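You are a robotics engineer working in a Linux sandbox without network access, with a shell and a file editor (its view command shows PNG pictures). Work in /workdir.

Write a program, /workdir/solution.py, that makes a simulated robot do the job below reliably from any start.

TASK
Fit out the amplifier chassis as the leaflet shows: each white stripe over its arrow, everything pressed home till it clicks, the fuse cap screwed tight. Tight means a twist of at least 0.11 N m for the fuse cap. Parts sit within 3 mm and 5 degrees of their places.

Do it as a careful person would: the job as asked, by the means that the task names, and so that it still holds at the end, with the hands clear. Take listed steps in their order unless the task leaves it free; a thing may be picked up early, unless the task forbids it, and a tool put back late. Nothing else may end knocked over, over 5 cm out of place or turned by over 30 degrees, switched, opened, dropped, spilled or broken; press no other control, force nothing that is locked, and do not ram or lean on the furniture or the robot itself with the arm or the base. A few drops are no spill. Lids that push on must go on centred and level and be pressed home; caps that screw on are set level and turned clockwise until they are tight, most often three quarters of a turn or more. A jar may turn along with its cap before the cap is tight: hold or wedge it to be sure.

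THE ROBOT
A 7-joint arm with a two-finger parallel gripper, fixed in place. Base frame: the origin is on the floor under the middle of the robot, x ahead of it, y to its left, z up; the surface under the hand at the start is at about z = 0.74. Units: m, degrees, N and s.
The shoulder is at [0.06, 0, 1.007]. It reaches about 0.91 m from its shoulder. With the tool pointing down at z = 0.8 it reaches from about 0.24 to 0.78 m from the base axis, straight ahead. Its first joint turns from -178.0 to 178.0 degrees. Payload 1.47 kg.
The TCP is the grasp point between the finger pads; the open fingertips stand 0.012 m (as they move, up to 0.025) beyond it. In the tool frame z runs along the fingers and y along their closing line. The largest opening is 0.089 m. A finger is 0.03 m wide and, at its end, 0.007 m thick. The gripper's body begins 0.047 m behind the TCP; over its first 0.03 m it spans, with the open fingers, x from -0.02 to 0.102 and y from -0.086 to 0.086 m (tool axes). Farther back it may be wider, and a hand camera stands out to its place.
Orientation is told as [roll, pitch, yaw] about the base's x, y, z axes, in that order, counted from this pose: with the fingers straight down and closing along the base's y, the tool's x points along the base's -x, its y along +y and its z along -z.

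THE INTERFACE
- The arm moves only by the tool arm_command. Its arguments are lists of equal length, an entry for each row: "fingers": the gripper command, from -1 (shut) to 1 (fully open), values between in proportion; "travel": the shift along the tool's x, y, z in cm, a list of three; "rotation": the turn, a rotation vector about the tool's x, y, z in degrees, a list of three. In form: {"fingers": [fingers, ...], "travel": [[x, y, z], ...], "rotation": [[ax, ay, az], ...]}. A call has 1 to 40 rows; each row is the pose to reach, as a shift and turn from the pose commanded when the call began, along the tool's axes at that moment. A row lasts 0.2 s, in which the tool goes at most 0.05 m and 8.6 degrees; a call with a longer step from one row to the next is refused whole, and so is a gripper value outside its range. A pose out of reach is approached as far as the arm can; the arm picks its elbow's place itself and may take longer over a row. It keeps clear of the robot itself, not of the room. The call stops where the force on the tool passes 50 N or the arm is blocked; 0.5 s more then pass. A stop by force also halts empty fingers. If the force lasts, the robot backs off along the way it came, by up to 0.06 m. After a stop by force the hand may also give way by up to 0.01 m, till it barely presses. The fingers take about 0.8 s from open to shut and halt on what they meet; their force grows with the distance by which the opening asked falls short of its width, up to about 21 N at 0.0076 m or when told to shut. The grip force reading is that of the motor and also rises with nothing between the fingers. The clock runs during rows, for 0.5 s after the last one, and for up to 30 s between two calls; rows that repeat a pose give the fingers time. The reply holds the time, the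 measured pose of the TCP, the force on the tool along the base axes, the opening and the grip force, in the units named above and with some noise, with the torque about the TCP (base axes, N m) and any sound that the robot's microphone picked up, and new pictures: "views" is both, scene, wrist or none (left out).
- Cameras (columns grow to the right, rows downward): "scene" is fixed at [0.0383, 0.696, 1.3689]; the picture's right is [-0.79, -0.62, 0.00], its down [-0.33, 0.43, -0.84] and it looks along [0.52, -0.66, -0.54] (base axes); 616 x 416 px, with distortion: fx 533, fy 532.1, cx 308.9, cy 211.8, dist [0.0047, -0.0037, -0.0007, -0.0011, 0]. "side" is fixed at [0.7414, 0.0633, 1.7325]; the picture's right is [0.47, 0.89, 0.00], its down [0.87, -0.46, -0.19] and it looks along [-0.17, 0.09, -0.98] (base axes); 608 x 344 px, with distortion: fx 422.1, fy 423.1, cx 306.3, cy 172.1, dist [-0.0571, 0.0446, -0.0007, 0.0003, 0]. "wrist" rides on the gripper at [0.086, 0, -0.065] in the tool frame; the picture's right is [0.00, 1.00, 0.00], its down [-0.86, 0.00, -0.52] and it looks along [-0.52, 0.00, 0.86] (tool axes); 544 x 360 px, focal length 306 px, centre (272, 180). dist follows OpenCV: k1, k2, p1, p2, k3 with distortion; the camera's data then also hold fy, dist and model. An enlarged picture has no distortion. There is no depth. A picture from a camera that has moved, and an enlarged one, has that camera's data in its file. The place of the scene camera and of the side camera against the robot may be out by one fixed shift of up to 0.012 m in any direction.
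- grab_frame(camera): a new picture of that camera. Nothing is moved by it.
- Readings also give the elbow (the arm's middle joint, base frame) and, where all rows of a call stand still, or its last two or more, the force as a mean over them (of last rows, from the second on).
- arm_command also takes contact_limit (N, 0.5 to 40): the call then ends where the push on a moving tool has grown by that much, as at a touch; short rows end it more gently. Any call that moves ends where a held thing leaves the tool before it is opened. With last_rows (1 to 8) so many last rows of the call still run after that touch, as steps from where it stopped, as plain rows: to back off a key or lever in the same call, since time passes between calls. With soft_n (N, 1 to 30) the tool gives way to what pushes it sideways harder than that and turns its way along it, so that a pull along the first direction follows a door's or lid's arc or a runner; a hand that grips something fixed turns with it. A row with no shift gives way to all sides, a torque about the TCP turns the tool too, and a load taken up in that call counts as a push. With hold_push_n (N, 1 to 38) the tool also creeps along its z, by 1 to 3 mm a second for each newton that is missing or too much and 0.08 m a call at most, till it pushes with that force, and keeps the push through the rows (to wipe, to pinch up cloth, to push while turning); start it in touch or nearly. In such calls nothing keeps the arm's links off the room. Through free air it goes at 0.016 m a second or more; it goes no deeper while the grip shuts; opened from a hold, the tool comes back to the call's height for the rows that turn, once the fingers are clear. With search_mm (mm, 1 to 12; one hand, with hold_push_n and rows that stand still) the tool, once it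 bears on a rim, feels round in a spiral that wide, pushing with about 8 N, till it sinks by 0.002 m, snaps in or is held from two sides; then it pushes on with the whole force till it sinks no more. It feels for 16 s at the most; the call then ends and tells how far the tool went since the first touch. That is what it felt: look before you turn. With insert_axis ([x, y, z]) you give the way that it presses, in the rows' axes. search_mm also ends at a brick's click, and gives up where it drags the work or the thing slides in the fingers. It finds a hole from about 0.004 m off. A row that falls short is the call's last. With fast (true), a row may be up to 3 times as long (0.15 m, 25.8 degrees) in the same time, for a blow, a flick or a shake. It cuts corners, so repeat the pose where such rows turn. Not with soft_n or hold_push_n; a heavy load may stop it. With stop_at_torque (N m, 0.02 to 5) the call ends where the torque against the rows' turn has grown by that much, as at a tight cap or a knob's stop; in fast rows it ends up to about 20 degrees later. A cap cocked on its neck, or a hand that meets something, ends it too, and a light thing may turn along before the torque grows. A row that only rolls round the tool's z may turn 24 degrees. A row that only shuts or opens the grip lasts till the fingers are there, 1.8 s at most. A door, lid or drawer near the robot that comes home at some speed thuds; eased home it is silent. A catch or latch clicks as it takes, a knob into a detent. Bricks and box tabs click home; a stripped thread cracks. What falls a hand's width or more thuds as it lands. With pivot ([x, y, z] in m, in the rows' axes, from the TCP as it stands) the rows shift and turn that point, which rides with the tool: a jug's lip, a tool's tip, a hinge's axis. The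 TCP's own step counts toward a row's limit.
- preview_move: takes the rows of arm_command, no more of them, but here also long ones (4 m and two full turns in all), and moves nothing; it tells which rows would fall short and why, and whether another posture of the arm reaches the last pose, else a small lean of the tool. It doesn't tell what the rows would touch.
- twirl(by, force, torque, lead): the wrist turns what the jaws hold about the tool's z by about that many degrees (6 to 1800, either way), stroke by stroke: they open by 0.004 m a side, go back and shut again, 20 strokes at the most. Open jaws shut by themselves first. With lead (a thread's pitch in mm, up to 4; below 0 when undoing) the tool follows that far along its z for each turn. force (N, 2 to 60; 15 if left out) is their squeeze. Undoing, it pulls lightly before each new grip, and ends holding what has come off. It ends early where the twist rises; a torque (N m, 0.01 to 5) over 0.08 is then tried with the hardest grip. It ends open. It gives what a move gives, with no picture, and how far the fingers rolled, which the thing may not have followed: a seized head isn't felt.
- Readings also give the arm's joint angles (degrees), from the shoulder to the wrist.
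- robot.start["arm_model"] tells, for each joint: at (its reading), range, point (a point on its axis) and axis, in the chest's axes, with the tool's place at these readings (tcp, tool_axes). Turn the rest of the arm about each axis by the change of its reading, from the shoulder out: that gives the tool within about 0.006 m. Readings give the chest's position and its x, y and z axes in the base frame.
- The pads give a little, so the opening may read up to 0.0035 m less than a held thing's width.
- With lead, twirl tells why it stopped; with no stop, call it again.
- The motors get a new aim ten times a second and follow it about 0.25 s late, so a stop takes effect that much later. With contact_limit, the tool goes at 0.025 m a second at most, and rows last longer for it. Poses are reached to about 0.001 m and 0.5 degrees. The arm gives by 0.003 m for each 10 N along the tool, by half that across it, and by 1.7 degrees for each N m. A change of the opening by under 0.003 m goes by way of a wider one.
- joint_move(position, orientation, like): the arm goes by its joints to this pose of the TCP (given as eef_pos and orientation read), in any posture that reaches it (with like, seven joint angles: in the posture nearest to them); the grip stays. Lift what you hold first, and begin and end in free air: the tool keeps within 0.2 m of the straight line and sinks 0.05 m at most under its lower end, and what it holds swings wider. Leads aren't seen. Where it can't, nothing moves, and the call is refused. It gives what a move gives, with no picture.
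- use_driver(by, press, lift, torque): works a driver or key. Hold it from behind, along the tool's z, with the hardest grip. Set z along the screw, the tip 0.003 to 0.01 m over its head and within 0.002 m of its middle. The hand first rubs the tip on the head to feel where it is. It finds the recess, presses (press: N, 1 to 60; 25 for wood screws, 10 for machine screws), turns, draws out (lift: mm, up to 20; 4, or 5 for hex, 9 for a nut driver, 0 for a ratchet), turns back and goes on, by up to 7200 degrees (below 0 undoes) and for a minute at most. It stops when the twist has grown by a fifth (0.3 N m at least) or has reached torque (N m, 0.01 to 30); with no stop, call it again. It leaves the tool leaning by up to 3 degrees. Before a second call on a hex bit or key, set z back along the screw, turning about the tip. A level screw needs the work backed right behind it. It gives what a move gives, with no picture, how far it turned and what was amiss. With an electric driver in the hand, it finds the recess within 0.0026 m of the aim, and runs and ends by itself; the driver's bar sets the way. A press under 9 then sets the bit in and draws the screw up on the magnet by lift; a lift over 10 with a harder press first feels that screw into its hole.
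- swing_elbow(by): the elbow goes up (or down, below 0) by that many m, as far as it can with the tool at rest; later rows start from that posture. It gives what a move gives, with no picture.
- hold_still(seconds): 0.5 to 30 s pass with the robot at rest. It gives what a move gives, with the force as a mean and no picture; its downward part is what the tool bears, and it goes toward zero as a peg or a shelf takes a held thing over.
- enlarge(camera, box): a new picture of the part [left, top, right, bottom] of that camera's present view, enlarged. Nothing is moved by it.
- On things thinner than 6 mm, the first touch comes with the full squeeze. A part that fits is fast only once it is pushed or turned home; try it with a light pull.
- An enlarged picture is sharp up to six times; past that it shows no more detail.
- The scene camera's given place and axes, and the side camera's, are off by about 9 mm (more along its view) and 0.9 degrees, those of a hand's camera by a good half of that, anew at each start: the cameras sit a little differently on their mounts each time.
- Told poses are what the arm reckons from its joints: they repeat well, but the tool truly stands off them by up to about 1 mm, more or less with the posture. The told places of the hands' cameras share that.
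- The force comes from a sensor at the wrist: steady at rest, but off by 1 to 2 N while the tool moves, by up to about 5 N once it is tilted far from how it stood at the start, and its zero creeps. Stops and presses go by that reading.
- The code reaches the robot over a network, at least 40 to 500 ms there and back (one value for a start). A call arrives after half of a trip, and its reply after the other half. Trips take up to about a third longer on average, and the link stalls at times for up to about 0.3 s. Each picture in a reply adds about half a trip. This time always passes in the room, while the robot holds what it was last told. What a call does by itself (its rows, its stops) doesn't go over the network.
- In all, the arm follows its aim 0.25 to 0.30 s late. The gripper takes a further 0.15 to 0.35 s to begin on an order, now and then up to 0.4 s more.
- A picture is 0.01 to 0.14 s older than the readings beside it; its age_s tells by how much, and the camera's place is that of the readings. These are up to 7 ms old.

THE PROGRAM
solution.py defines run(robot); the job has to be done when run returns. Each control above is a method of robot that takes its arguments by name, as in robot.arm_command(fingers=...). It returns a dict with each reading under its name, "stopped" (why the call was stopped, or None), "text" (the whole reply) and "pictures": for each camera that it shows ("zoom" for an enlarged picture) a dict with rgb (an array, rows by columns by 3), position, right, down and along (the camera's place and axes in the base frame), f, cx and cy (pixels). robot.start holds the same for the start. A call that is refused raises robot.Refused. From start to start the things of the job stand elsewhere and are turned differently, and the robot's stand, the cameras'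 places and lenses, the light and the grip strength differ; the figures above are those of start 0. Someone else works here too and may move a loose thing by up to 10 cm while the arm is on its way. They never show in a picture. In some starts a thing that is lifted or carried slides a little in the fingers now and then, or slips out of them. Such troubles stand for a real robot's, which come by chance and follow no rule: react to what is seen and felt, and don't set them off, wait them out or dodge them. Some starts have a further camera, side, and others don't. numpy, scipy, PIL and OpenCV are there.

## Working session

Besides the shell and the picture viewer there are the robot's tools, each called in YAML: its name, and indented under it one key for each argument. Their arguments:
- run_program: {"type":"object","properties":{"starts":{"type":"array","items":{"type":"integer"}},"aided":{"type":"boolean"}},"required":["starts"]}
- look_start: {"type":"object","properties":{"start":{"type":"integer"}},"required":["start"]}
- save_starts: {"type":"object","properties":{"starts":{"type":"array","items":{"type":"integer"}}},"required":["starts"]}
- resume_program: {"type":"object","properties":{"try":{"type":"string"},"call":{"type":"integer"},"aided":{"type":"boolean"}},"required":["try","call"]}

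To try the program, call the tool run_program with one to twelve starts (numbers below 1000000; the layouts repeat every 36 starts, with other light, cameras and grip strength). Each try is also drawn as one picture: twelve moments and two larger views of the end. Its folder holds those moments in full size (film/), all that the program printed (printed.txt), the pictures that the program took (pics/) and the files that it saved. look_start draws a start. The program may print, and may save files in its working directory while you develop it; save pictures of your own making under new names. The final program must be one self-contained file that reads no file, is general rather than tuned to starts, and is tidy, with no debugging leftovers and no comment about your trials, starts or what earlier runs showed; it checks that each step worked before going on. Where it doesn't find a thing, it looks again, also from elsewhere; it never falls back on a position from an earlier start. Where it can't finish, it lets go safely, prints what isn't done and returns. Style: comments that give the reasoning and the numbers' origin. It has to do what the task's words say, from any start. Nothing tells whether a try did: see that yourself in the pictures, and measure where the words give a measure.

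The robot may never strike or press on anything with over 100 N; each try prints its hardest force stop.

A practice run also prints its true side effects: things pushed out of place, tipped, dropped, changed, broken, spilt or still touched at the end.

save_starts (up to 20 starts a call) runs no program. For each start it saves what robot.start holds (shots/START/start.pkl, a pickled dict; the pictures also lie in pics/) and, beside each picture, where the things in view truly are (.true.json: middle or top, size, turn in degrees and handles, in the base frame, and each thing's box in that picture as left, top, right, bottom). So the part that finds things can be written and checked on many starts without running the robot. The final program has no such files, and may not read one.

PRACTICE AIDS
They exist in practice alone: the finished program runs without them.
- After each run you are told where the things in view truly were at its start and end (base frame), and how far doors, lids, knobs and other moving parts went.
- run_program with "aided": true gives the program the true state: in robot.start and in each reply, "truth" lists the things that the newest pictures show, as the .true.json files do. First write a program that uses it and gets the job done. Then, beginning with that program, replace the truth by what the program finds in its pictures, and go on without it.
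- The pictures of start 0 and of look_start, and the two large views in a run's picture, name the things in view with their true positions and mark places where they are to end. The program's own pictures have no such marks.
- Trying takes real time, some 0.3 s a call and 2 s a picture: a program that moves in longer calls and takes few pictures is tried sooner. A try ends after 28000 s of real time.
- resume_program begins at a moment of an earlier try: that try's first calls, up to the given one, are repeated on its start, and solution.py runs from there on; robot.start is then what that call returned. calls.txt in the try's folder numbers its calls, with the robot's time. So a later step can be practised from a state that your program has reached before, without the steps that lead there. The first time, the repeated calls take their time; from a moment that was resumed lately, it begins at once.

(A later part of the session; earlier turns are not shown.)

```bash
cd /workdir && cat src/g_bench.py
```

```text
# ---------------------------------------------------------------- what is known of the bench

class Part:
    """A loose part. Its frame has x up while it lies, and x on the stripe once it stands and is aligned."""

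    def __init__(self, kind, where):
        self.kind, self.pose = kind, where
        self.aligned, self.pressed, self.fitted = not kind.keyed, False, False

    @property
    def middle(self):
        return self.kind.middle(self.pose)

    @property
    def upright(self):
        return tilt_of(self.pose) < 12

    @property
    def on_its_head(self):
        return tilt_of(self.pose) > 135 and not self.kind.keyed


class Place:
    """Somewhere to put a part: what it is, the part's pose there for each spin, and how far it sinks past the rim."""

    def __init__(self, name, where, entry, hover=HOVER, attitude=np.eye(4)):
        self.name, self.pose, self.entry, self.hover = name, where, entry, hover
        self.poses = where @ SPINS @ attitude


# The leaflet's steps: the part, where it goes, the height of its foot when home, and how far it sinks to get there.
STEPS = [(FUSE, "holder", HOLDER, 0.059, 0.0185),
         (CAP, "thread", HOLDER, 0.073, 0.0045),
         (CAPACITOR, "socket", SOCKETS[0], 0.060, 0.012),
         (SHORT, "socket", SOCKETS[1], 0.060, 0.012),
         (SHORT, "socket", SOCKETS[2], 0.060, 0.012),
         (SHIELD, "socket", SOCKETS[1], 0.058, 0.014),
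         (TALL, "socket", SOCKETS[3], 0.060, 0.012),
         (TALL, "socket", SOCKETS[4], 0.060, 0.012),
         (RECTIFIER, "socket", SOCKETS[5], 0.060, 0.012)]


@functools.cache
def surface_of(kind):
    return kind.skin(0.0013)


def lid_of(box):
    """Points on the top of a box, close enough to leave no cell of a terrain out."""
    low, high = np.array(box)
    return lattice(*(high - low)[:2] / 2, 0.0013).reshape(-1, 3) + np.r_[(low + high)[:2] / 2, high[2]]


def in_reach(point):
    """What shows nearer to the shoulder's axis than this is the robot's own stand; farther out the hand cannot get."""
    return 0.23 < norm((point - SHOULDER)[:2]) < 0.92


# How a part may have come to rest, as tilt and height: on the table in any way, or on a stand, the chassis or its sockets.
ODD_RESTS = [(tilt, TABLE + 0.001) for tilt in (0, 30, 50, 70, 90, 110, 180)]
ODD_RESTS += [(tilt, TABLE + height) for tilt in (0, 90) for height in (STAND_TOP, 0.055, 0.066)]


class Bench:
    """The chassis, the stands and the parts, and as points all else that stands about."""

    def __init__(self):
        self.chassis, self.stands, self.parts = None, [], []
        self.clutter = self.clearings = np.zeros((0, 3))
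        # The places of false finds, and where a part last fell from the hand.
        self.letdowns, self.fall = [], None

    def seat(self, step):
        kind, name, (x, y, _), height, entry = step
        # The shield has to come in over the top of its valve.
        hover = SHORT.length + 0.028 if kind is SHIELD else HOVER
        return Place(name, self.chassis @ pose((x, y, height), -90 * UP), entry, hover)

    def boxes(self):
        return [(self.chassis, box) for box in CHASSIS_BOXES] + [(where, STAND_BOX) for _, where in self.stands]

    def move_chassis(self, where):
        """Notes a new pose of the chassis; the parts in it go along."""
        for part in self.parts:
            if part.pressed:
                part.pose = where @ inv(self.chassis) @ part.pose
        self.chassis = where

    def in_lane(self, shift, points, margin=0.005):
        """Which of the points the chassis would run into if it slid by this shift along one of its axes."""
        low, high = np.min(CHASSIS_BOXES[:2], (0, 1)), np.max(CHASSIS_BOXES[:2], (0, 1))
        lane = np.where(shift > 0, high, low + shift), np.where(shift < 0, low, high + shift)
        return box_distance(self.chassis, lane, points) < margin

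    def rim(self, part):
        """The height of the rim of the hole that a part is sunk in, or 0."""
        return max([where[2, 3] + box[1][2] for where, box in self.boxes() if box_distance(where, box, part.pose[:3, 3]) == 0
                    and part.upright], default=0.0)

    def settle(self, part):
        """Pictures tell heights to 2 mm only, so a part that seems to rest on the table or in a stand is put just there."""
        kind, tilt = part.kind, tilt_of(part.pose)
        if tilt < 1.5:
            part.pose, tilt = pose(part.middle) @ spin(bearing(part.pose[:3, 0])) @ pose(-kind.length / 2 * UP), 0
        sunk = (0.003 if kind is FUSE else STAND_TOP - PIN_LENGTH) * (self.rim(part) > 0)
        error = TABLE + sunk + kind.foot_height(tilt) - part.pose[2, 3]
        part.pose = raised(part.pose, error * (-0.003 < error < 0.006))

    def terrain(self, without=()):
        points = [apply(where, lid_of(box)) for where, box in self.boxes()]
        points += [apply(part.pose, surface_of(part.kind)) for part in self.parts if part not in without]
        points += [self.clutter + shift for shift in lattice(0.002, 0.002, 0.002).reshape(-1, 3)]
        return Terrain(self.chassis[:3, 3], np.vstack(points))

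    def vacant(self, places, user=None):
        """Those of the places at which no part stands, other than the user."""
        feet = [part.pose[:2, 3] for part in self.parts if part is not user]
        return [place for place in places if all(norm(place[:2, 3] - foot) > 0.02 for foot in feet)]

    def holes(self, user):
        """The free holes of the stands, in which a valve rests on its base."""
        holes = [where @ pose(hole - PIN_LENGTH * UP) for kind, where in self.stands for hole in kind.holes]
        return [Place("hole", hole, PIN_LENGTH) for hole in self.vacant(holes, user)]

    def spots(self, kind, terrain, lying):
        """Bare places on the mat, within easy reach, at which a part may be set down, standing or lying."""
        attitude = frame((-kind.length / 2, 0, kind.radius), (1, 0, 0), UP) if lying else np.eye(4)
        places = []
        for spot in sorted(self.clearings[::7], key=lambda spot: abs(norm(spot - SHOULDER) - 0.58)):
            if len(places) < 8 and all(norm(spot - place.pose[:3, 3]) > 0.05 for place in places):
                if terrain.crowding(spot + circle(0.04, 0.012), 0) == 0:
                    places.append(Place("mat", pose(spot), 0.004, attitude=attitude))
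        return places

    def explain(self, part):
        """Stereo makes things up to 7 mm fatter than they are; points that near a part are the part itself."""
        self.clutter = self.clutter[part.kind.distance(part.pose, self.clutter) > 0.012]

    def take_stock(self, views):
        """Finds the stands, the parts that are not fitted yet, and the clutter, in pictures taken from above."""
        region = lattice(0.48, 0.48, 0.004) + self.chassis[:3, 3] * (1, 1, 0)
        self.stands, self.clutter = find_stands(views, region), relief(views)
        for where, box in self.boxes():
            self.clutter = self.clutter[box_distance(where, box, self.clutter) > 0.009]
        self.parts = [part for part in self.parts if part.pressed]
        for part in self.parts:
            self.explain(part)
        bulk = KDTree(self.clutter)
        found = []
        for kind in self.missing():
            if kind is FUSE:
                # Sunk in a hole, it hardly shows from the survey's height; there it is given the benefit of the doubt.
                holes = [where @ FUSE_IN_STAND for stand, where in self.stands if stand is FUSE_STAND]
                found += [(0.5, kind, hole) for hole in holes + [self.seat(STEPS[0]).pose]
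                          if self.fall is None or norm((hole[:3, 3] - self.fall)[:2]) < 0.03]
            else:
                fits = search(views, kind, region, [(0, TABLE + 0.001)] + [(90, TABLE)] * kind.keyed,
                              lambda point: in_reach(point) and bulk.query(point, [10])[0][0] < 0.028)
                found += [(score, kind, where) for score, where in fits]
        self.adopt(found, 0.45)
        # What is still missing rests in an odd way, or is too low to show in the relief; most likely near where it fell.
        for area in ([] if self.fall is None else [lattice(0.13, 0.13, 0.002) + self.fall * (1, 1, 0)]) + [region]:
            for kind in self.missing():
                found += [(score, kind, where) for score, where in search(views, kind, area, ODD_RESTS, in_reach)]
            self.adopt(found, 0.25)
        self.clutter = np.vstack([self.clutter, leaflet(self.clutter)])
        mat = colour_map(views, region + TABLE * UP, "mat")
        self.clearings = region[cv2.erode(mat, disc(0.05 / 0.004), borderValue=0) > 0.4] + TABLE * UP

    def letdown(self, part, news):
        """Notes that a part was not to be had where it was believed to be, and gives the setback that says so."""
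        self.letdowns.append((part.kind, part.middle))
        return Lost(f"the {part.kind.name} {news}")

    def missing(self):
        kinds = [step[0] for step in STEPS]
        return [kind for kind in dict.fromkeys(kinds) if sum(part.kind is kind for part in self.parts) < kinds.count(kind)]

    def adopt(self, found, least):
        """Takes the best finds as parts: no two in one place, and warier of places where there was a letdown."""
        def trust(entry):
            score, kind, where = entry
            return score * 0.7**sum(other is kind and norm(spot - kind.middle(where)) < 0.02 for other, spot in self.letdowns)

        for _, kind, where in sorted(filter(lambda entry: trust(entry) > least, found), key=trust, reverse=True):
            core = apply(where, np.outer((0.2, 0.5, 0.8), kind.length * UP))
            if kind in self.missing() and all(part.kind.distance(part.pose, core).min() > 0.5 * kind.radius for part in self.parts):
                self.parts.append(Part(kind, where))
                self.explain(self.parts[-1])
```

```bash
cd /workdir && sed -n 1,280p src/h_job.py
```

```text
# ---------------------------------------------------------------- the job

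def ahead(facing, reach):
    """The point on the table at this bearing and distance from the shoulder."""
    return np.r_[SHOULDER[:2], TABLE] + reach * heading(facing)


def aimed(point, distance, lean, roll):
    """The tool pose that has the camera look at a point, with the hand leaning outwards and rolled by so much."""
    turned = spin(bearing(point - SHOULDER)) @ leaning(lean) @ spin(-roll)
    return pose(point - apply(turned @ CAMERA, distance * UP)) @ turned


# Where to try for a hole, the likeliest first: a honeycomb. The pads centre a part along y, so it spreads farther along x.
PROBES = np.array(sorted(((i + j / 2, 0.866 * j, 0) for i in range(-5, 6) for j in range(-2, 3)),
                         key=lambda spot: np.hypot(spot[0] / 1.7, spot[1]))[:23])


def recognise(views, part):
    """The score and pose that best fit close-ups of a part. It may sit askew, lie the other way round, or lie nearby."""
    kind, tilt = part.kind, tilt_of(part.pose)
    if part.upright:
        guess = pose(part.middle) @ spin(bearing(part.pose[:3, 0])) @ pose(-kind.length / 2 * UP)
        askew = examine(views, kind, part.pose, pose_doubt(30))
        fits = [examine(views, kind, guess, pose_doubt(0)), (0.85 * askew[0], askew[1])]
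    else:
        fits = [examine(views, kind, guess, pose_doubt(tilt_of(guess))) for guess in kind.both_ways(part.pose)]
    if best_of(fits)[0] < 0.5 and not part.pressed and kind is not FUSE:
        rests = [(tilt * (not part.upright), part.pose[2, 3] - kind.foot_height(tilt)), (90, TABLE)]
        fits += search(views, kind, lattice(0.06, 0.06, 0.002) + part.middle * (1, 1, 0), rests, in_reach)
    score, where = best_of(fits)
    if kind is CAP and not part.pressed:
        where = max(kind.both_ways(where), key=lambda way: bore_at_foot(views, way))
    return score, where


class Fitter:
    """Does the job: it looks at a part, moves it one stage nearer home, and looks again until it is there."""

    def __init__(self, robot):
        self.robot, self.arm, self.bench = robot, Arm(robot), Bench()
        # The camera's true seat, the colour balance, and where the chassis was found.
        self.mount, self.balance, self.origin = np.eye(4), (0, 1), None
        # The part in the hand, and its pose in the tool frame.
        self.held, self.grip, self.duds = None, None, []

    @property
    def astray(self):
        """The way from the chassis back to where it was found, in its own axes."""
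        return (inv(self.bench.chassis) @ self.origin)[:3, 3]

    def planner(self, *without):
        return Planner(self.arm.kinematics, self.bench.terrain(without + (self.held,)), self.duds)

    def travel(self, goal):
        """Goes to a pose by the clearest way. Tells whether it arrived."""
        arm = self.arm
        body = hand_points(max(arm.opening, arm.width))
        if self.held:
            body = np.vstack([body, apply(self.grip, self.held.kind.skin(0.008))])
        # An empty hand travels higher than any loose part stands, in case one has been moved into its way.
        legs = self.planner().route(arm.pose, arm.joints, goal, body, TABLE + 0.13 * (not self.held))
        arrived = legs is not None and arm.follow(legs)
        self.check_grip()
        return arrived

    def go(self, goal):
        arm = self.arm
        # Moves past a straight shoulder or wrist may leave the arm in a mirrored posture, near the ends of its joints.
        if abs(arm.joints[2]) > 70 or abs(arm.joints[4]) > 115:
            rest = aimed(ahead(bearing(self.bench.chassis[:3, 3] - SHOULDER), 0.5), 0.48, 31, 0)
            if not self.travel(rest):
                arm.move(arm.pose @ spin(-arm.joints[6] / 2))
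                arm.move(raised(arm.pose, rest[2, 3] - arm.pose[2, 3]))
            if arm.pose[2, 3] > 1.05:
                arm.by_joints(rest)
        if not self.travel(goal):
            self.duds.append(goal)
            raise Setback(f"the arm did not arrive ({arm.stopped or 'no way'})")

    # ------------------------------------------------------------ looking

    def view(self, point=None, half=0.0, subject=None):
        """A picture, in which the fingers and all parts in front of the subject count as unknown."""
        view = View(self.arm.picture(point, half), self.mount, self.balance, self.arm.width + 0.002 * bool(self.held))
        if subject:
            view.floor = self.bench.rim(subject)
            for part in self.bench.parts:
                if norm(part.middle - view.eye) < norm(subject.middle - view.eye) - 0.015:
                    view.hide(apply(part.pose, part.kind.skin(0.01)))
        return view

    def unfold(self):
        """Gets out of the starting posture, in which the wrist may be near the end of its range."""
        arm = self.arm
        arm.move(raised(arm.pose, max(1.08 - arm.pose[2, 3], 0)))
        arm.move(arm.pose @ spin(-arm.joints[6]))
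        arm.by_joints(arm.pose)

    def sweep(self, facing):
        """Pictures straight down from 0.43 m, on three arcs round the robot, each a third of a picture on."""
        pictures, self.arm.opening = [], FULL_OPENING
        for arc, reach in enumerate((0.40, 0.58, 0.76)):
            for aside in np.linspace(-0.38, 0.38, 9)[::(-1)**arc]:
                self.go(aimed(ahead(facing + np.degrees(aside / reach), reach), 0.43, 31, 0))
                pictures.append(self.arm.picture())
        return pictures

    def circle_chassis(self, half):
        """Three views of all within half (m) of the chassis's middle, with the hand rolled differently in each."""
        middle, views, self.arm.opening = apply(self.bench.chassis, SOCKET_TOP * UP), [], FULL_OPENING
        for lean, roll in ((15, -90), (25, 0), (15, 90)):
            self.go(aimed(middle, 0.36, lean, roll))
            views.append(self.view(middle, half))
        return views

    def first_survey(self):
        """Finds the chassis, calibrates the hand camera on its sockets, and takes stock of all round it."""
        bench = self.bench
        score, guess = best_of(spot_chassis(View(picture)) for picture in self.robot.start["pictures"].values())
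        bench.chassis = guess if score > 0.6 else pose((0.55, 0, TABLE))
        self.unfold()
        for aside in (0, 45, -45, 0):
            facing = bearing(bench.chassis[:3, 3] - SHOULDER) + aside * (score < 0.6)
            views = [View(picture, opening=FULL_OPENING) for picture in self.sweep(facing)]
            score, guess = best_of(map(spot_chassis, views))
            bench.chassis = guess if score > 0.6 else bench.chassis
            if score > 0.6 and abs(wrap(bearing(guess[:3, 3] - SHOULDER) - facing)) < 10:
                break
        else:
            raise Setback("the chassis was not found")
        # The front row of sockets looks the same turned round, and a shield's top may pass for the sixth socket.
        turned = bench.chassis @ pose(2 * SOCKETS[3] * (1, 1, 0)) @ spin(180)
        bench.chassis = max((calibrate(views, guess) for guess in (bench.chassis, turned)), key=lambda fit: fit[2])[0]
        # Only views with the hand rolled tell an error of the camera's seat from an error of the chassis pose.
        rolled = self.circle_chassis(0.13)
        bench.chassis, self.mount, agreed = calibrate(views + rolled, bench.chassis)
        if agreed < 12:
            raise Setback("the sockets were not seen clearly")
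        self.balance, self.origin = colour_balance(views + rolled, bench.chassis), bench.chassis
        for view in views:
            view.balance, view.tones = self.balance, None
        bench.take_stock(views)

    def survey(self):
        pictures = self.sweep(bearing(self.bench.chassis[:3, 3] - SHOULDER))
        self.bench.take_stock([View(picture, self.mount, self.balance, FULL_OPENING) for picture in pictures])

    def close_up(self, part, earlier, side=None):
        """An enlarged picture of a part from a new direction, and if possible from the side with this bearing."""
        def wish(sights):
            cost = 2 * ramp(norm(sights[:, :2], axis=1), 0.4 if side is None else 0.6, 0.2)
            cost += sum(3 * ramp(sights @ unit(view.eye - part.middle), 0.75, 1) for view in earlier)
            return cost if side is None else cost + 6 * ramp(abs(wrap(bearing(sights) - side)), 15, 100)

        self.arm.opening = FULL_OPENING
        spine = apply(part.pose, np.outer((0.3, 0.6, 0.9), part.kind.length * UP))
        vantage = self.planner(part).vantage(self.arm.pose, spine, wish)
        if vantage is None:
            raise self.bench.letdown(part, "cannot be seen from anywhere")
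        self.go(vantage)
        return self.view(part.middle, 0.55 * part.kind.length + 0.02, part)

    def locate(self, part):
        """Makes a part's pose exact from two close-ups, or three if in doubt, and finds the stripe of one that stands."""
        kind, views = part.kind, []
        for side in bearing(part.pose[:3, 0]) + np.array([0, 120, 240]):
            views.append(self.close_up(part, views, side if kind.keyed and part.upright else None))
            score, where = recognise(views, part) if len(views) > 1 else (0, None)
            if score > 0.45 or len(views) > 1 and score < 0.2 and not part.pressed:
                break
        # True parts score 0.37 and more; the fuse's empty hole, with its bright rim, scores up to 0.47.
        if score < (0.2 if part.pressed else 0.5 if kind is FUSE else 0.34):
            part.pressed = False
            raise self.bench.letdown(part, "is not where it was thought to be")
        part.pose = where
        self.bench.settle(part)
        self.bench.explain(part)
        if kind.keyed:
            part.aligned = part.upright and self.find_stripe(part, views)

    def find_stripe(self, part, views):
        """Turns the part's frame so that x is on the stripe, looking from further sides as needed."""
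        kind, around = part.kind, np.arange(0, 360, 10)
        while True:
            facing = np.array([bearing(apply(inv(part.pose), view.eye)) for view in views])
            angles, contrasts = np.array([read_stripe(view, kind, part.pose) for view in views]).T
            # True stripes were measured at a contrast of 0.7 and more, highlights at up to 0.33.
            weights = ramp(contrasts, 0.35, 0.7) * np.cos(np.radians(angles - facing))**4
            angle = angles[weights.argmax()]
            if weights.max() > 0.2 or len(views) == 5:
                part.pose = part.pose @ spin(angle)
                return weights.max() > 0.03
            unseen = around[abs(wrap(around[:, None] - facing)).min(1).argmax()]
            views.append(self.close_up(part, views, bearing(part.pose[:3, 0]) + (angle if weights.max() > 0 else unseen)))

    def sight(self, place, view):
        """How far a place is from where it was thought to be, as seen from here. The arm's own errors cancel in this."""
        if place.name == "hole":
            kind, where = min(self.bench.stands, key=lambda stand: norm(stand[1][:3, 3] - place.pose[:3, 3]))
            seen, share = fit_part([view], kind, where, (2, 2, 0.3, 0.1, 0.1, 0.5), (4, 3, 2, 1.5, 1))
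            return (apply(seen @ inv(where), place.pose[:3, 3]) - place.pose[:3, 3]) * (1, 1, 0) * (share > 0.2)
        shifts, weights = [np.zeros(3)], [1e-9]
        for socket in self.bench.vacant(self.bench.chassis @ pose(SOCKETS), self.held) if place.name != "mat" else []:
            pixel = sight_socket(view, socket, 0.004)
            if pixel is not None:
                ray = view.rays(pixel)
                shifts.append(view.eye + ray * (socket[2, 3] - view.eye[2]) / ray[2] - socket[:3, 3])
                weights.append(1 / (norm(socket[:2, 3] - place.pose[:2, 3]) + 0.03)**2)
        return np.average(shifts, 0, weights)

    # ------------------------------------------------------------ choosing

    def offers(self, part, seat, planner):
        """Where a part may go next, each place with what it would then still cost to bring it home, by spin."""
        kind, every = part.kind, np.ones(len(SPINS))
        offers = []
        if part.aligned:
            offers.append((seat, ONE_SPIN if kind.keyed else 0 * every))
        if kind.keyed:
            holes = self.bench.holes(part)
            for hole, onward in zip(holes, planner.onward(kind, seat, holes)):
                onward = np.minimum(onward, 10)
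                offers.append((hole, 3 + (onward if part.aligned else onward.mean() * every)))
        if not kind.keyed and kind is not FUSE:
            offers += [(spot, 7 * every) for spot in self.bench.spots(kind, planner.terrain, lying=False)]
        if not part.upright:
            spots = self.bench.spots(kind, planner.terrain, lying=True)
            offers += zip(spots, 9 + planner.onward_lying(kind, [place for place, _ in offers], spots))
        return offers

    def select(self, kind):
        """Of the unfitted parts of this kind, the easiest to pick up; but one that needs room only gets harder, so it goes first."""
        parts = [part for part in self.bench.parts if part.kind is kind and not part.fitted]
        if not parts:
            raise Lost(f"no {kind.name} was found")
        costs = np.nan_to_num([self.planner(part).pick_cost(part) for part in parts], posinf=-9)
        return parts[np.argmin(costs - [3 * part.upright + 99 * part.pressed for part in parts])]

    def best_slide(self, part):
        """How to slide the chassis away from a part that it keeps the hand from: cost, shift, parts in the way."""
        bench, here, best = self.bench, self.bench.chassis, (np.inf, None, [])
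        fixed = np.vstack([bench.clutter] + [apply(where, box_skin(STAND_BOX, 0.002)) for _, where in bench.stands])
        away = -np.sign(apply(inv(here), part.middle))
        # Fitted parts may bar the way back along x, so it goes no farther that way than it may stay.
        shifts = [(x, 0, 0) for x in (0.02, 0.035) if abs(self.astray[0]) + x < 0.043]
        for shift in away * (shifts + [(0, y, 0) for y in (0.04, 0.06, 0.085, 0.11, 0.14)]):
            others = [other for other in bench.parts
                      if not other.pressed and bench.in_lane(shift, apply(other.pose, surface_of(other.kind))).any()]
            cost = 3 + 40 * norm(shift) + 2 * len(others) + 3 * bool(shift[0])
            # A handful of points is no more than the noise of the stereo.
            if cost > best[0] or bench.in_lane(shift, fixed).sum() > 20 or np.isinf(self.planner().grips(here, shift)[1].min()):
                continue
            bench.move_chassis(here @ pose(shift))
            planner = self.planner(part, *others)
            after = planner.pick_cost(part)
            if after > AWKWARD and not part.upright:
                after = min(after, planner.best_nudge(part, self.planner(*others))[0])
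            bench.move_chassis(here)
            best = min(best, (cost + after, shift, others), key=lambda entry: entry[0])
        return best

    # ------------------------------------------------------------ handling

    def check_grip(self):
        if self.held and self.arm.width < self.held.kind.width / 2:
            part, self.held = self.held, None
            # A move ends where the part leaves the hand, so it has fallen from about here.
            part.pose = self.arm.pose @ self.grip
            self.bench.fall = part.middle
            raise Lost(f"the {part.kind.name} slipped out of the fingers")

    def approach(self, part, hold, opening):
        """Brings the open fingers round a part, after a last look from just above it."""
        arm, kind, hover = self.arm, part.kind, hover_over(part.kind)
        arm.opening = opening
        self.go(raised(part.pose @ hold, hover))
        view = self.view(part.middle, 0.55 * kind.length + 0.015, part)
```

```bash
cd /workdir && sed -n 281,530p src/h_job.py; cat exp/dbg.py; cat lg
```

```text
        # One picture can tell where it is on the table, but no more than that.
        level = np.where(abs(part.pose[2, :3]) < 0.75, 1.5, 0.1)
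        where, share = fit_part([view], kind, part.pose, (*level, 0.1, 0.1, 0.01), (4, 3, 2, 1.5, 1))
        if share < 0.18:
            self.duds.append(part.pose @ hold)
            raise Lost(f"the {kind.name} has moved")
        part.pose, tool = where, where @ hold
        arm.move(raised(tool, hover))
        arm.move(tool, 0.1, contact_limit=5)
        # A touch in the last millimetres is the table's, which the fingertips almost reach round a thin part.
        if norm(arm.pose[:3, 3] - tool[:3, 3]) > 0.0025:
            self.duds.append(tool)
            arm.move(raised(arm.pose, hover), 0.3)
            raise Setback(f"the fingers met something on the way to the {kind.name}")
        if not arm.stopped and norm(arm.pose[:3, 3] - tool[:3, 3]) > 0.0007:
            arm.move(tool)

    def withdraw(self, opening):
        self.held = None
        self.arm.set_opening(opening)
        self.arm.move(raised(self.arm.pose, HOVER), 0.25)

    def nudge(self, part, start, opening, travel, where):
        """Turns or pushes a lying part to where it can be picked up."""
        self.approach(part, inv(part.pose) @ start, opening)
        self.arm.set_opening(0)
        self.arm.move(pose(travel) @ self.arm.pose, 0.08, contact_limit=6)
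        self.withdraw(self.arm.width + RELEASE)
        self.duds.append(start)
        part.pose = where

    def drag(self, shift):
        """Drags what the hand grips over the mat, in short steps."""
        arm, end, way = self.arm, self.arm.pose[:3, 3] + shift, unit(shift)
        for _ in range(int(norm(shift) / 0.005) + 6):
            # The chassis takes about 25 N; much more means that it has met something.
            if (end - arm.pose[:3, 3]) @ way < 0.003 or -arm.force @ way > 42:
                break
            # The arm sags as it pushes, which would jam the chassis. It gives by 0.3 mm per N, so this lifts with 4 N.
            arm.move(pose(0.006 * way + 0.0003 * (arm.force[2] + 4) * UP) @ arm.pose, 0.07)
        arm.move(pose(0.0003 * arm.force * (1, 1, 0)) @ arm.pose, 0.07)

    def slide(self, shift):
        """Slides the chassis along one of its axes by its handle, and then finds anew just where it is."""
        arm, bench, here = self.arm, self.bench, self.bench.chassis
        holds, costs = self.planner().grips(here, shift)
        bench.move_chassis(here @ pose(shift))
        costs += self.planner().grips(bench.chassis, shift)[1]
        bench.move_chassis(here)
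        if np.isinf(costs.min()):
            raise Setback("the chassis cannot be taken by its transformer")
        tool, arm.opening = here @ holds[costs.argmin()], handle_opening(shift)
        self.go(raised(tool, HOVER))
        if arm.move(tool, 0.1, contact_limit=5):
            arm.set_opening(0)
            self.drag(here[:3, :3] @ shift)
            bench.move_chassis(pose((arm.pose - tool)[:3, 3] * (1, 1, 0)) @ here)
        self.duds.append(tool)
        self.withdraw(handle_opening(shift))
        views = self.circle_chassis(0.2)
        # It may have swung by some degrees about the handle.
        guesses = bench.chassis @ pose(HANDLE) @ spin(np.arange(-12, 13, 3)) @ pose(-HANDLE)
        fits = [fit_part(views, CHASSIS, guess, (5, 5, 0.1, 0.01, 0.01, 3), (10, 8, 6, 4, 3, 2, 1.5, 1)) for guess in guesses]
        bench.move_chassis(max(fits, key=lambda fit: fit[1])[0])

    def make_room(self, part, cost):
        """Takes a step towards getting at a part, if there is a way that is cheaper than this. Tells whether it did."""
        nudge = (np.inf,) if part.upright else self.planner(part).best_nudge(part, self.planner())
        slide, shift, others = self.best_slide(part) if nudge[0] > AWKWARD and not part.pressed else (np.inf, None, [])
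        if cost <= min(nudge[0], slide):
            return False
        if nudge[0] <= slide:
            self.nudge(part, *nudge[1:])
        elif others:
            self.bench.clearings = self.bench.clearings[~self.bench.in_lane(shift, self.bench.clearings, 0.06)]
            self.locate(others[0])
            self.carry(others[0], self.bench.seat(next(step for step in STEPS if step[0] is others[0].kind)), due=False)
        else:
            self.slide(shift)
        return True

    def pick(self, part, hold, opening):
        arm, kind = self.arm, part.kind
        self.approach(part, hold, opening)
        arm.set_opening(0)
        # Glass is up to 3 mm thinner than the base, and the pads give by up to 3.5 mm.
        if not -min(0.007, kind.radius) < arm.width - span(kind, hold) < 0.003:
            self.duds.append(arm.pose)
            self.withdraw(opening)
            raise self.bench.letdown(part, "was not between the fingers")
        # The pads centre it between them and turn its axis into their plane, unless they have it by its ends.
        along_x, _, axis, middle = (inv(arm.pose) @ part.pose @ pose(kind.length / 2 * UP))[:3].T
        grip = frame(middle * (1, 0, 1), axis * (1, span(kind, hold) != kind.width, 1), along_x) @ pose(-kind.length / 2 * UP)
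        self.held, self.grip, part.pressed = part, grip, False
        arm.move(raised(arm.pose, HOVER), 0.15)
        self.check_grip()

    def feel_in(self, tool, place):
        """Lowers the held part into a place, trying round about if it lands on the rim. Tells whether it went in.

        The part may have slid down in the fingers, so a touch is judged against the rim as it was last felt.
        """
        arm, socket = self.arm, place.name == "socket"
        # A fuse that sits askew in the fingers jams half way down its bore, and slides home when it is let go.
        sunk = 0.005 if place.name == "holder" else place.entry / 2
        # Pins find their way from 2 mm off, the other parts from about 1 mm.
        offsets = list(apply(spin(bearing(tool[:3, 1]) - 90), PROBES * (0.0022 if self.held.kind.keyed else 0.0014)))
        arm.clicked, rim, before = False, place.entry, offsets[0]
        arm.move(raised(tool, rim + 0.004), 0.1, contact_limit=4)
        while True:
            offset = offsets.pop(0)
            arm.move(pose(offset - 0.005 * UP) @ tool, 0.03, contact_limit=6 if socket else 4)
            self.check_grip()
            height = arm.pose[2, 3] - tool[2, 3]
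            if not socket and (height < rim - sunk or place.name == "mat"):
                return bool(arm.stopped)
            if height < rim - sunk and not arm.clicked:
                # The sockets click at under 6 N; at about 10 N the part starts to slide in the fingers.
                arm.move(raised(arm.pose, -0.012), 0.02, contact_limit=10)
            if height > rim + sunk and before is not offset:
                offsets.insert(0, before)
            if arm.clicked or not offsets:
                return arm.clicked
            rim, before = max(height, place.entry), offset
            # The joints have play, so each try is aimed after a move down, like the one that follows.
            above = pose(offsets[0] + (height + place.entry + 0.004) * UP) @ tool
            arm.move(above, 0.12, via=[raised(arm.pose, place.entry + 0.008), raised(above, 0.004)], contact_limit=12)

    def put(self, place, goal):
        """Sets the held part down at a pose and lets go; in a socket it is pressed till it clicks."""
        arm, part = self.arm, self.held
        self.go(raised(goal @ inv(self.grip), place.hover))
        view = self.view()
        view.hide(apply(arm.pose @ self.grip, part.kind.skin(0.01)))
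        tool = pose(self.sight(place, view)) @ goal @ inv(self.grip)
        arm.move(raised(tool, place.hover))
        if not self.feel_in(tool, place):
            self.duds.append(tool)
            arm.move(raised(tool, place.hover), 0.2, via=[raised(arm.pose, place.entry)])
            raise Setback(f"the {part.kind.name} did not go into the {place.name}")
        part.pose, part.pressed = goal, place.name not in ("hole", "mat")
        self.withdraw(span(part.kind, inv(self.grip)) + RELEASE)

    def carry(self, part, seat, due=True):
        """Moves a part one stage nearer home, or just aside if it is not due. If a place will not take it, another has to."""
        planner = self.planner(part)
        if part.on_its_head:
            part.pose = min(part.pose @ SPINS, key=lambda way: planner.pick_cost(Part(part.kind, way)))
        picks = planner.picks(part)
        offers = [offer for offer in self.offers(part, seat, planner) if due or offer[0] is not seat]
        _, pick, place, goal = planner.best_move(part.kind, picks, offers)
        cost = picks[1][pick] if place else np.inf
        if cost > AWKWARD and due and self.make_room(part, cost):
            return
        if place is None:
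            raise self.bench.letdown(part, "cannot be moved in any way")
        offers.append((Place("mat", part.pose, 0.004), 20 + ONE_SPIN))
        self.pick(part, picks[0][pick], picks[2][pick])
        for _ in range(5):
            try:
                return self.put(place, goal)
            except Setback as setback:
                if not self.held:
                    raise
                print(setback)
            # What has kept it out of one hole is likely to keep it out of the other holes of that stand too.
            offers = [(other, further) for other, further in offers if other is not place
                      and not (other.name == place.name == "hole" and norm((other.pose - place.pose)[:3, 3]) < 0.2)]
            in_hand = (inv(self.grip)[None], np.zeros(1), None, np.zeros(1))
            _, _, place, goal = planner.best_move(part.kind, in_hand, offers)
            if place is None:
                break
        # Nothing else is left but to lower it till it rests on something, so that it does not fall.
        self.arm.move(raised(self.arm.pose, TABLE - self.arm.pose[2, 3]), 0.05, contact_limit=4)
        self.withdraw(span(part.kind, inv(self.grip)) + RELEASE)
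        raise Lost(f"there was no place for the {part.kind.name}")

    def tighten(self, cap):
        """Screws the cap down from straight above. 0.15 N m leaves a margin over the 0.11 N m that is asked for."""
        holds, _, openings, leans = self.planner(cap).picks(cap)
        if not len(holds):
            raise Setback("the fuse cap cannot be reached")
        best = abs(leans).argmin()
        self.approach(cap, holds[best], openings[best])
        # The thread has a pitch of 1.1 mm and takes three turns; five are allowed for.
        strokes = next((stroke for stroke in range(12) if self.arm.screw(torque=0.15, lead=1.1)), None)
        self.arm.move(raised(self.arm.pose, HOVER), 0.25)
        # A cap that never gets tight has missed the thread, and one that does so at once is cocked. It is set on anew.
        if strokes in (None, 0, 1):
            cap.pressed = False
            raise Setback("the fuse cap did not screw down")

    def is_home(self, part, seat):
        error = inv(seat.pose) @ part.pose
        turned = abs(bearing(error[:3, 0])) if part.kind.keyed and part.aligned else 0
        return part.pressed and norm(error[:3, 3]) < 0.005 and turned < 3.5

    def do(self, step):
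        kind, part, lost, self.duds = step[0], None, False, []
        for _ in range(20):
            try:
                if lost:
                    self.survey()
                    part, lost = None, False
                seat, part = self.bench.seat(step), part or self.select(kind)
                self.locate(part)
                if self.is_home(part, seat):
                    if kind is CAP:
                        self.tighten(part)
                    part.fitted = True
                    return
                self.carry(part, seat)
            except Setback as setback:
                print(setback)
                lost |= isinstance(setback, Lost)
        raise Setback(f"the {kind.name} could not be fitted")

    def tidy_up(self):
        """Slides the chassis back if it has been drawn aside; it may end 0.05 m from where it stood, no more."""
        self.duds = []
        # With all parts in, the handle may be out of reach at the very place.
        for axis, leeway in itertools.product(np.eye(3)[[1, 0]], (0, 0.015, 0.028)):
            try:
                if abs(self.astray @ axis) > leeway + 0.012:
                    self.slide(axis * (self.astray - np.sign(self.astray) * leeway))
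            except Setback as setback:
                print(setback)
        if norm(self.astray) > 0.048:
            print(f"The chassis stands {norm(self.astray):.3f} m from where it stood.")


def run(robot):
    fitter, done = Fitter(robot), 0
    try:
        fitter.first_survey()
        for step in STEPS:
            fitter.do(step)
            done += 1
    except Setback as setback:
        print(f"{setback}. Not fitted:", ", ".join(step[0].name for step in STEPS[done:]))
    if fitter.origin is not None:
        fitter.tidy_up()


# ======== debug wrapper (development only)
import pickle,time,traceback
np.set_printoptions(precision=1,suppress=True,linewidth=200)
_N={FUSE:'fuse',CAP:'fuse cap',CAPACITOR:'capacitor can',SHORT:'short valve',TALL:'tall valve',RECTIFIER:'rectifier valve',SHIELD:'valve shield'}
class _D: tool=None; maxfail=7; truth=[]; clock=0; n=0; pics=0; f=None; log=open('log.txt','w'); short=[]; last=None
_T0=time.time()
def L(*a):
    _D.log.write('%4d %4.0f p%d '%(_D.n,_D.clock,_D.pics)+('[%.0f %.0f] '%(time.time()-_T0,time.process_time()) if str(a[0]).startswith(('==','stock')) else '')+' '.join(str(x) for x in a)+'\n'); _D.log.flush()
class _Robot:
    def __init__(s,r): s.r=r; s.start=r.start; s.Refused=r.Refused
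    def __getattr__(s,name):
        def call(**k):
            res=getattr(s.r,name)(**k); _D.n+=1
            if res.get('pictures'):
                _D.pics+=1; _D.truth=res.get('truth') or []; _D.last=res
            _D.clock=res.get('clock',_D.clock)
            extra=[t for t in re.split(r' \| |\n',res['text']) if ':' not in t or t.startswith(('heard','stopped','strokes','fingers rolled')) or 'short' in t]
            extra=[t[:110] for t in extra if 'changed by as much' not in t]
            if name not in('grab_frame','enlarge') and (extra and extra!=['heard: snap'] or name!='arm_command'): L('  ',name,extra,res.get('joint angles'))
            return res
        return call
def err(kind,where,keyed=False):
    G=[t for t in _D.truth if t['name']==_N.get(kind) and 'centre' in t]
    if not G: return ''
    g=min(G,key=lambda t:norm(kind.middle(where)-t['centre']))
    s='err%s tilt %.1f/%s'%((kind.middle(where)-g['centre'])*1e3,tilt_of(where),g.get('tilt'))
    if g.get('tilt',0)>45: s+=' dir %.1f'%((bearing(where[:3,2])-g['yaw'])%180-90)
    elif keyed: s+=' stripe %.1f'%wrap(bearing(where[:3,0])-g['yaw']+90)
    return s
def _wrap(cls,name,after=None,before=None):
    old=getattr(cls,name)
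    def new(self,*a,**k):
        if before: before(self,*a,**k)
        try: r=old(self,*a,**k)
        except Setback as e:
            if not hasattr(e,'seen'): e.seen=1; L('!!',name,e); _D.short.append('%d:%s'%(_D.n,e))
            if len(_D.short)>_D.maxfail: raise SystemError('abort')
            raise
        if after: after(self,r,*a,**k)
        return r
    setattr(cls,name,new)
_ex=examine; _scores=[]; _fp=fit_part
def fit_part(views,kind,guess,*a):
    r=_fp(views,kind,guess,*a); _D.fit=(r[1],guess,r[0]); return r
def examine(views,kind,guess,doubt):
    r=_ex(views,kind,guess,doubt); _scores.append(r[0]); return r
def sc():
    s='sc '+' '.join('%.2f'%x for x in _scores[:2])+(' ..%.2f'%max(_scores[2:]) if len(_scores)>2 else ''); _scores.clear(); return s
def dump(f,name):
    b=f.bench
    pickle.dump(dict(chassis=b.chassis,stands=[(k is FUSE_STAND,w) for k,w in b.stands],parts=[(_N[p.kind],p.pose,p.aligned,p.pressed,p.fitted) for p in b.parts],clutter=b.clutter.astype(np.float32),clearings=b.clearings,mount=f.mount,balance=f.balance,held=b.parts.index(f.held) if f.held else None,grip=f.grip,pose=f.arm.pose),open(name,'wb'))
def _stock(b,r,views):
    _scores.clear(); L('stock',[(p.kind.name[:6],int(tilt_of(p.pose))) for p in b.parts if not p.fitted],'missing',[k.name for k in b.missing()],len(b.stands))
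_wrap(Bench,'take_stock',_stock)
def _do(f,step): dump(f,'state%d.pkl'%_D.n); L('== step',step[0].name)
_wrap(Fitter,'do',before=_do)
_wrap(Fitter,'locate',lambda f,r,p:L('locate',p.kind.name,sc(),err(p.kind,p.pose,p.kind.keyed),'aligned' if p.aligned else '',(p.middle*1e3).round()),lambda f,p:_scores.clear())
_wrap(Fitter,'approach',lambda f,r,p,h,o:L('approach share %.2f'%_D.fit[0],((_D.fit[2]-_D.fit[1])[:3,3]*1e3),err(p.kind,p.pose),'open %.0f'%((o-p.kind.width)*1e3),'miss',(f.arm.pose[:3,3]-(p.pose@h)[:3,3])*1e3,f.arm.joints),lambda f,*a:_scores.clear())
_wrap(Fitter,'pick',lambda f,r,*a:L('picked w %.1f'%(f.arm.width*1e3)))
def _g1(f,*a):
    h=f.held; L('held',err(h.kind,f.arm.pose@f.grip,h.kind.keyed and h.aligned))
_wrap(Fitter,'sight',before=_g1)
_wrap(Arm,'by_joints',lambda a,r,g:L('by_joints',r,a.joints))
_wrap(Fitter,'sight',lambda f,r,*a:L('sight',r*1e3,'%.2f'%_D.fit[0] if a[0].name=='hole' else ''))
def _f0(f,tool,place): _D.n0=_D.n; _D.tool=tool
_wrap(Arm,'move',lambda a,r,goal,*x,**k:k.get('contact_limit',12)!=12 and _D.tool is not None and L('    probe aim',(goal[:2,3]-_D.tool[:2,3])*1e3,'at',(a.pose[:3,3]-_D.tool[:3,3])*1e3,'F',a.force,'stop' if a.stopped else '','click' if a.clicked else ''))
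_wrap(Fitter,'withdraw',before=lambda *a:setattr(_D,'tool',None))
_wrap(Fitter,'feel_in',lambda f,r,tool,place:L('feel',place.name,r,'probes',(_D.n-_D.n0)/2),_f0)
_wrap(Planner,'best_move',lambda s,r,kind,picks,offers:L('plan',*(['%.1f pick %.1f lean %d'%(r[0],picks[1][r[1]],picks[3][r[1]]),r[2].name,(r[3][:3,3]*1e3).round()] if r[2] else ['NONE',len(picks[0])])))
_wrap(Fitter,'is_home',lambda f,r,p,seat:p.pressed and L('home',r,(inv(seat.pose)@p.pose)[:3,3]*1e3,'turn %.1f'%bearing((inv(seat.pose)@p.pose)[:3,0])))
_wrap(Planner,'best_nudge',lambda s,r,p,b:L('nudge %.1f'%r[0],*([] if r[1] is None else ['open %.0f by %.0f turn %.0f lean %.0f'%(r[2]*1e3,norm(r[3])*1e3,wrap(bearing(r[4][:3,2])-bearing(p.pose[:3,2])),180-tilt_of(r[1]))])))
_wrap(Fitter,'best_slide',lambda f,r,p:L('best_slide %.1f'%r[0],r[1],[o.kind.name for o in r[2]]))
def _sl(f,r,d):
    c=[t for t in _D.truth if t['name']=='amplifier chassis']; C=f.bench.chassis
    L('slid',d,(inv(f.origin)@C)[:3,3]*1e3,'yaw %.1f'%bearing((inv(f.origin)@C)[:3,0]),*(['err',(inv(pose((*c[0]['centre'][:2],TABLE))@spin(c[0]['yaw'])@pose((0,.009,0)))@C)[:2,3]*1e3,'%.1f'%wrap(bearing(C[:3,0])-c[0]['yaw'])] if c else []))
_wrap(Fitter,'slide',_sl)
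_wrap(Arm,'move',lambda a,r,goal,*x,**k:x==(0.07,) and L('  drag',a.pose[:3,3]*1e3,a.stopped or '',a.force))
for _n in ('nudge','go','put','carry','tighten','first_survey'): _wrap(Fitter,_n)
_rs=read_stripe
def read_stripe(view,kind,where):
    r=_rs(view,kind,where)
    if not hasattr(view,'said'): view.said=1; L('   stripe %.1f c%.2f facing %.0f'%(*r,bearing(apply(inv(where),view.eye))))
    return r
_run=run
def run(robot):
    global print
    print=lambda *a:None
    t0=time.process_time()
    try: _run(_Robot(robot))
    except SystemError: L('aborted')
    except Exception: L(traceback.format_exc()); _D.short.append(traceback.format_exc()[-300:])
    import builtins; builtins.print('calls',_D.n,'pics',_D.pics,'cpu %.0f'%(time.process_time()-t0),_D.short[:8])
#!/bin/bash
# lg <start> <from call> <to call> [exclude regex]
awk -v a=$2 -v b=$3 '$1>=a && $1<=b' $(ls -d runs/*_start$1 | tail -1)/log.txt | grep -Ev "${4:-swing_elbow}" | tr -s ' ' | cut -c1-190
```

```bash
cd /workdir && for s in 887 890; do d=$(ls -d runs/*_start$s | tail -1); echo $d; grep -n -B4 -A4 '!!' $d/log.txt | tr -s ' ' | cut -c1-170; done; awk 'length>120{n++} END{print n" lines over 120"}' src/*.py; python -m pyflakes --version 2>&1 | head -1
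```

```text
runs/036_start887
101- 229 608 p69 home True [-0.2 -0.3 -2.2] turn -0.4
102- 229 608 p69 [985 121] == step shield
103- 233 617 p71 locate shield sc 0.64 0.64 err[-0. 0.7 -0.5] tilt 0.0/0 aligned [407. 211. 778.]
104- 233 617 p71 plan 1.6 pick 0.8 lean 25 socket [453. 471. 798.]
105: 235 623 p72 !! approach the shield has moved
106- 251 646 p79 swing_elbow [] [61.9, -49.7, 13.8, 150.2, 18.0, 48.7, -14.1]
107- 290 693 p99 [1118 161] stock [('shield', 0), ('rectif', 92), ('tall v', 89), ('tall v', 90)] missing [] 2
108- 294 731 p101 locate shield sc 0.65 0.65 err[-0.7 1.2 -0.5] tilt 0.0/0 aligned [467. 188. 778.]
109- 294 731 p101 plan 1.7 pick 0.2 lean 0 socket [453. 471. 798.]
runs/036_start890
107- 241 636 p73 feel socket True probes 1.0
108- 247 646 p75 locate shield sc 0.65 0.65 err[ 0.6 -0.6 -1.2] tilt 0.0/0 aligned [619. 94. 836.]
109- 247 646 p75 home True [-0.3 -0.1 -0.7] turn -0.0
110- 247 646 p75 [1044 130] == step tall valve
111: 253 662 p78 !! locate the tall valve is not where it was thought to be
112- 256 672 p78 swing_elbow [] [-37.3, -50.0, -15.8, 150.0, -20.4, 49.2, 16.0]
113- 309 731 p105 [1175 168] stock [('rectif', 88), ('tall v', 88), ('tall v', 89)] missing [] 2
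114- 313 768 p107 locate tall valve sc 0.61 0.27 err[-0.3 -0.6 0.6] tilt 89.0/91 dir -0.3 [378. 171. 757.]
115- 313 768 p107 plan 5.8 pick 1.5 lean 55 hole [ 557. -275. 744.]
47 lines over 120
python3.13: No module named pyflakes
```

```bash
cd /workdir && cp -r src tmp/src_036 && cat sub.py && awk 'length>120{print FILENAME":"FNR":"length}' src/*.py | tr '\n' ' '
```

```text
def sub(p,*pairs):
    p='/workdir/'+(p if '/' in p else 'src/'+p); s=open(p).read()
    for a,b in zip(pairs[::2],pairs[1::2]):
        assert s.count(a)==1,(s.count(a),a)
        s=s.replace(a,b)
    open(p,'w').write(s)
def cut(p,start,end,new):
    p='/workdir/'+(p if '/' in p else 'src/'+p); s=open(p).read()
    a=s.index(start); b=s.index(end,a) if end else len(s)
    open(p,'w').write(s[:a]+new+s[b:])
src/b_model.py:75:122 src/b_model.py:99:125 src/b_model.py:122:121 src/c_view.py:43:125 src/c_view.py:152:121 src/d_part.py:88:121 src/d_part.py:109:122 src/d_part.py:147:125 src/d_part.py:197:121 src/d_part.py:209:121 src/e_arm.py:40:121 src/e_arm.py:171:126 src/f_plan.py:41:121 src/f_plan.py:66:122 src/f_plan.py:84:121 src/f_plan.py:142:121 src/f_plan.py:176:129 src/f_plan.py:184:127 src/f_plan.py:192:123 src/f_plan.py:199:128 src/f_plan.py:226:129 src/f_plan.py:248:126 src/f_plan.py:252:123 src/f_plan.py:253:122 src/f_plan.py:272:125 src/f_plan.py:299:123 src/f_plan.py:300:127 src/f_plan.py:307:130 src/f_plan.py:310:122 src/f_plan.py:312:130 src/g_bench.py:61:123 src/g_bench.py:99:125 src/g_bench.py:103:124 src/g_bench.py:163:121 src/g_bench.py:179:123 src/g_bench.py:185:126 src/g_bench.py:189:132 src/h_job.py:16:123 src/h_job.py:22:121 src/h_job.py:167:122 src/h_job.py:197:122 src/h_job.py:200:121 src/h_job.py:235:133 src/h_job.py:254:128 src/h_job.py:343:126 src/h_job.py:373:126 src/h_job.py:425:126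 
```

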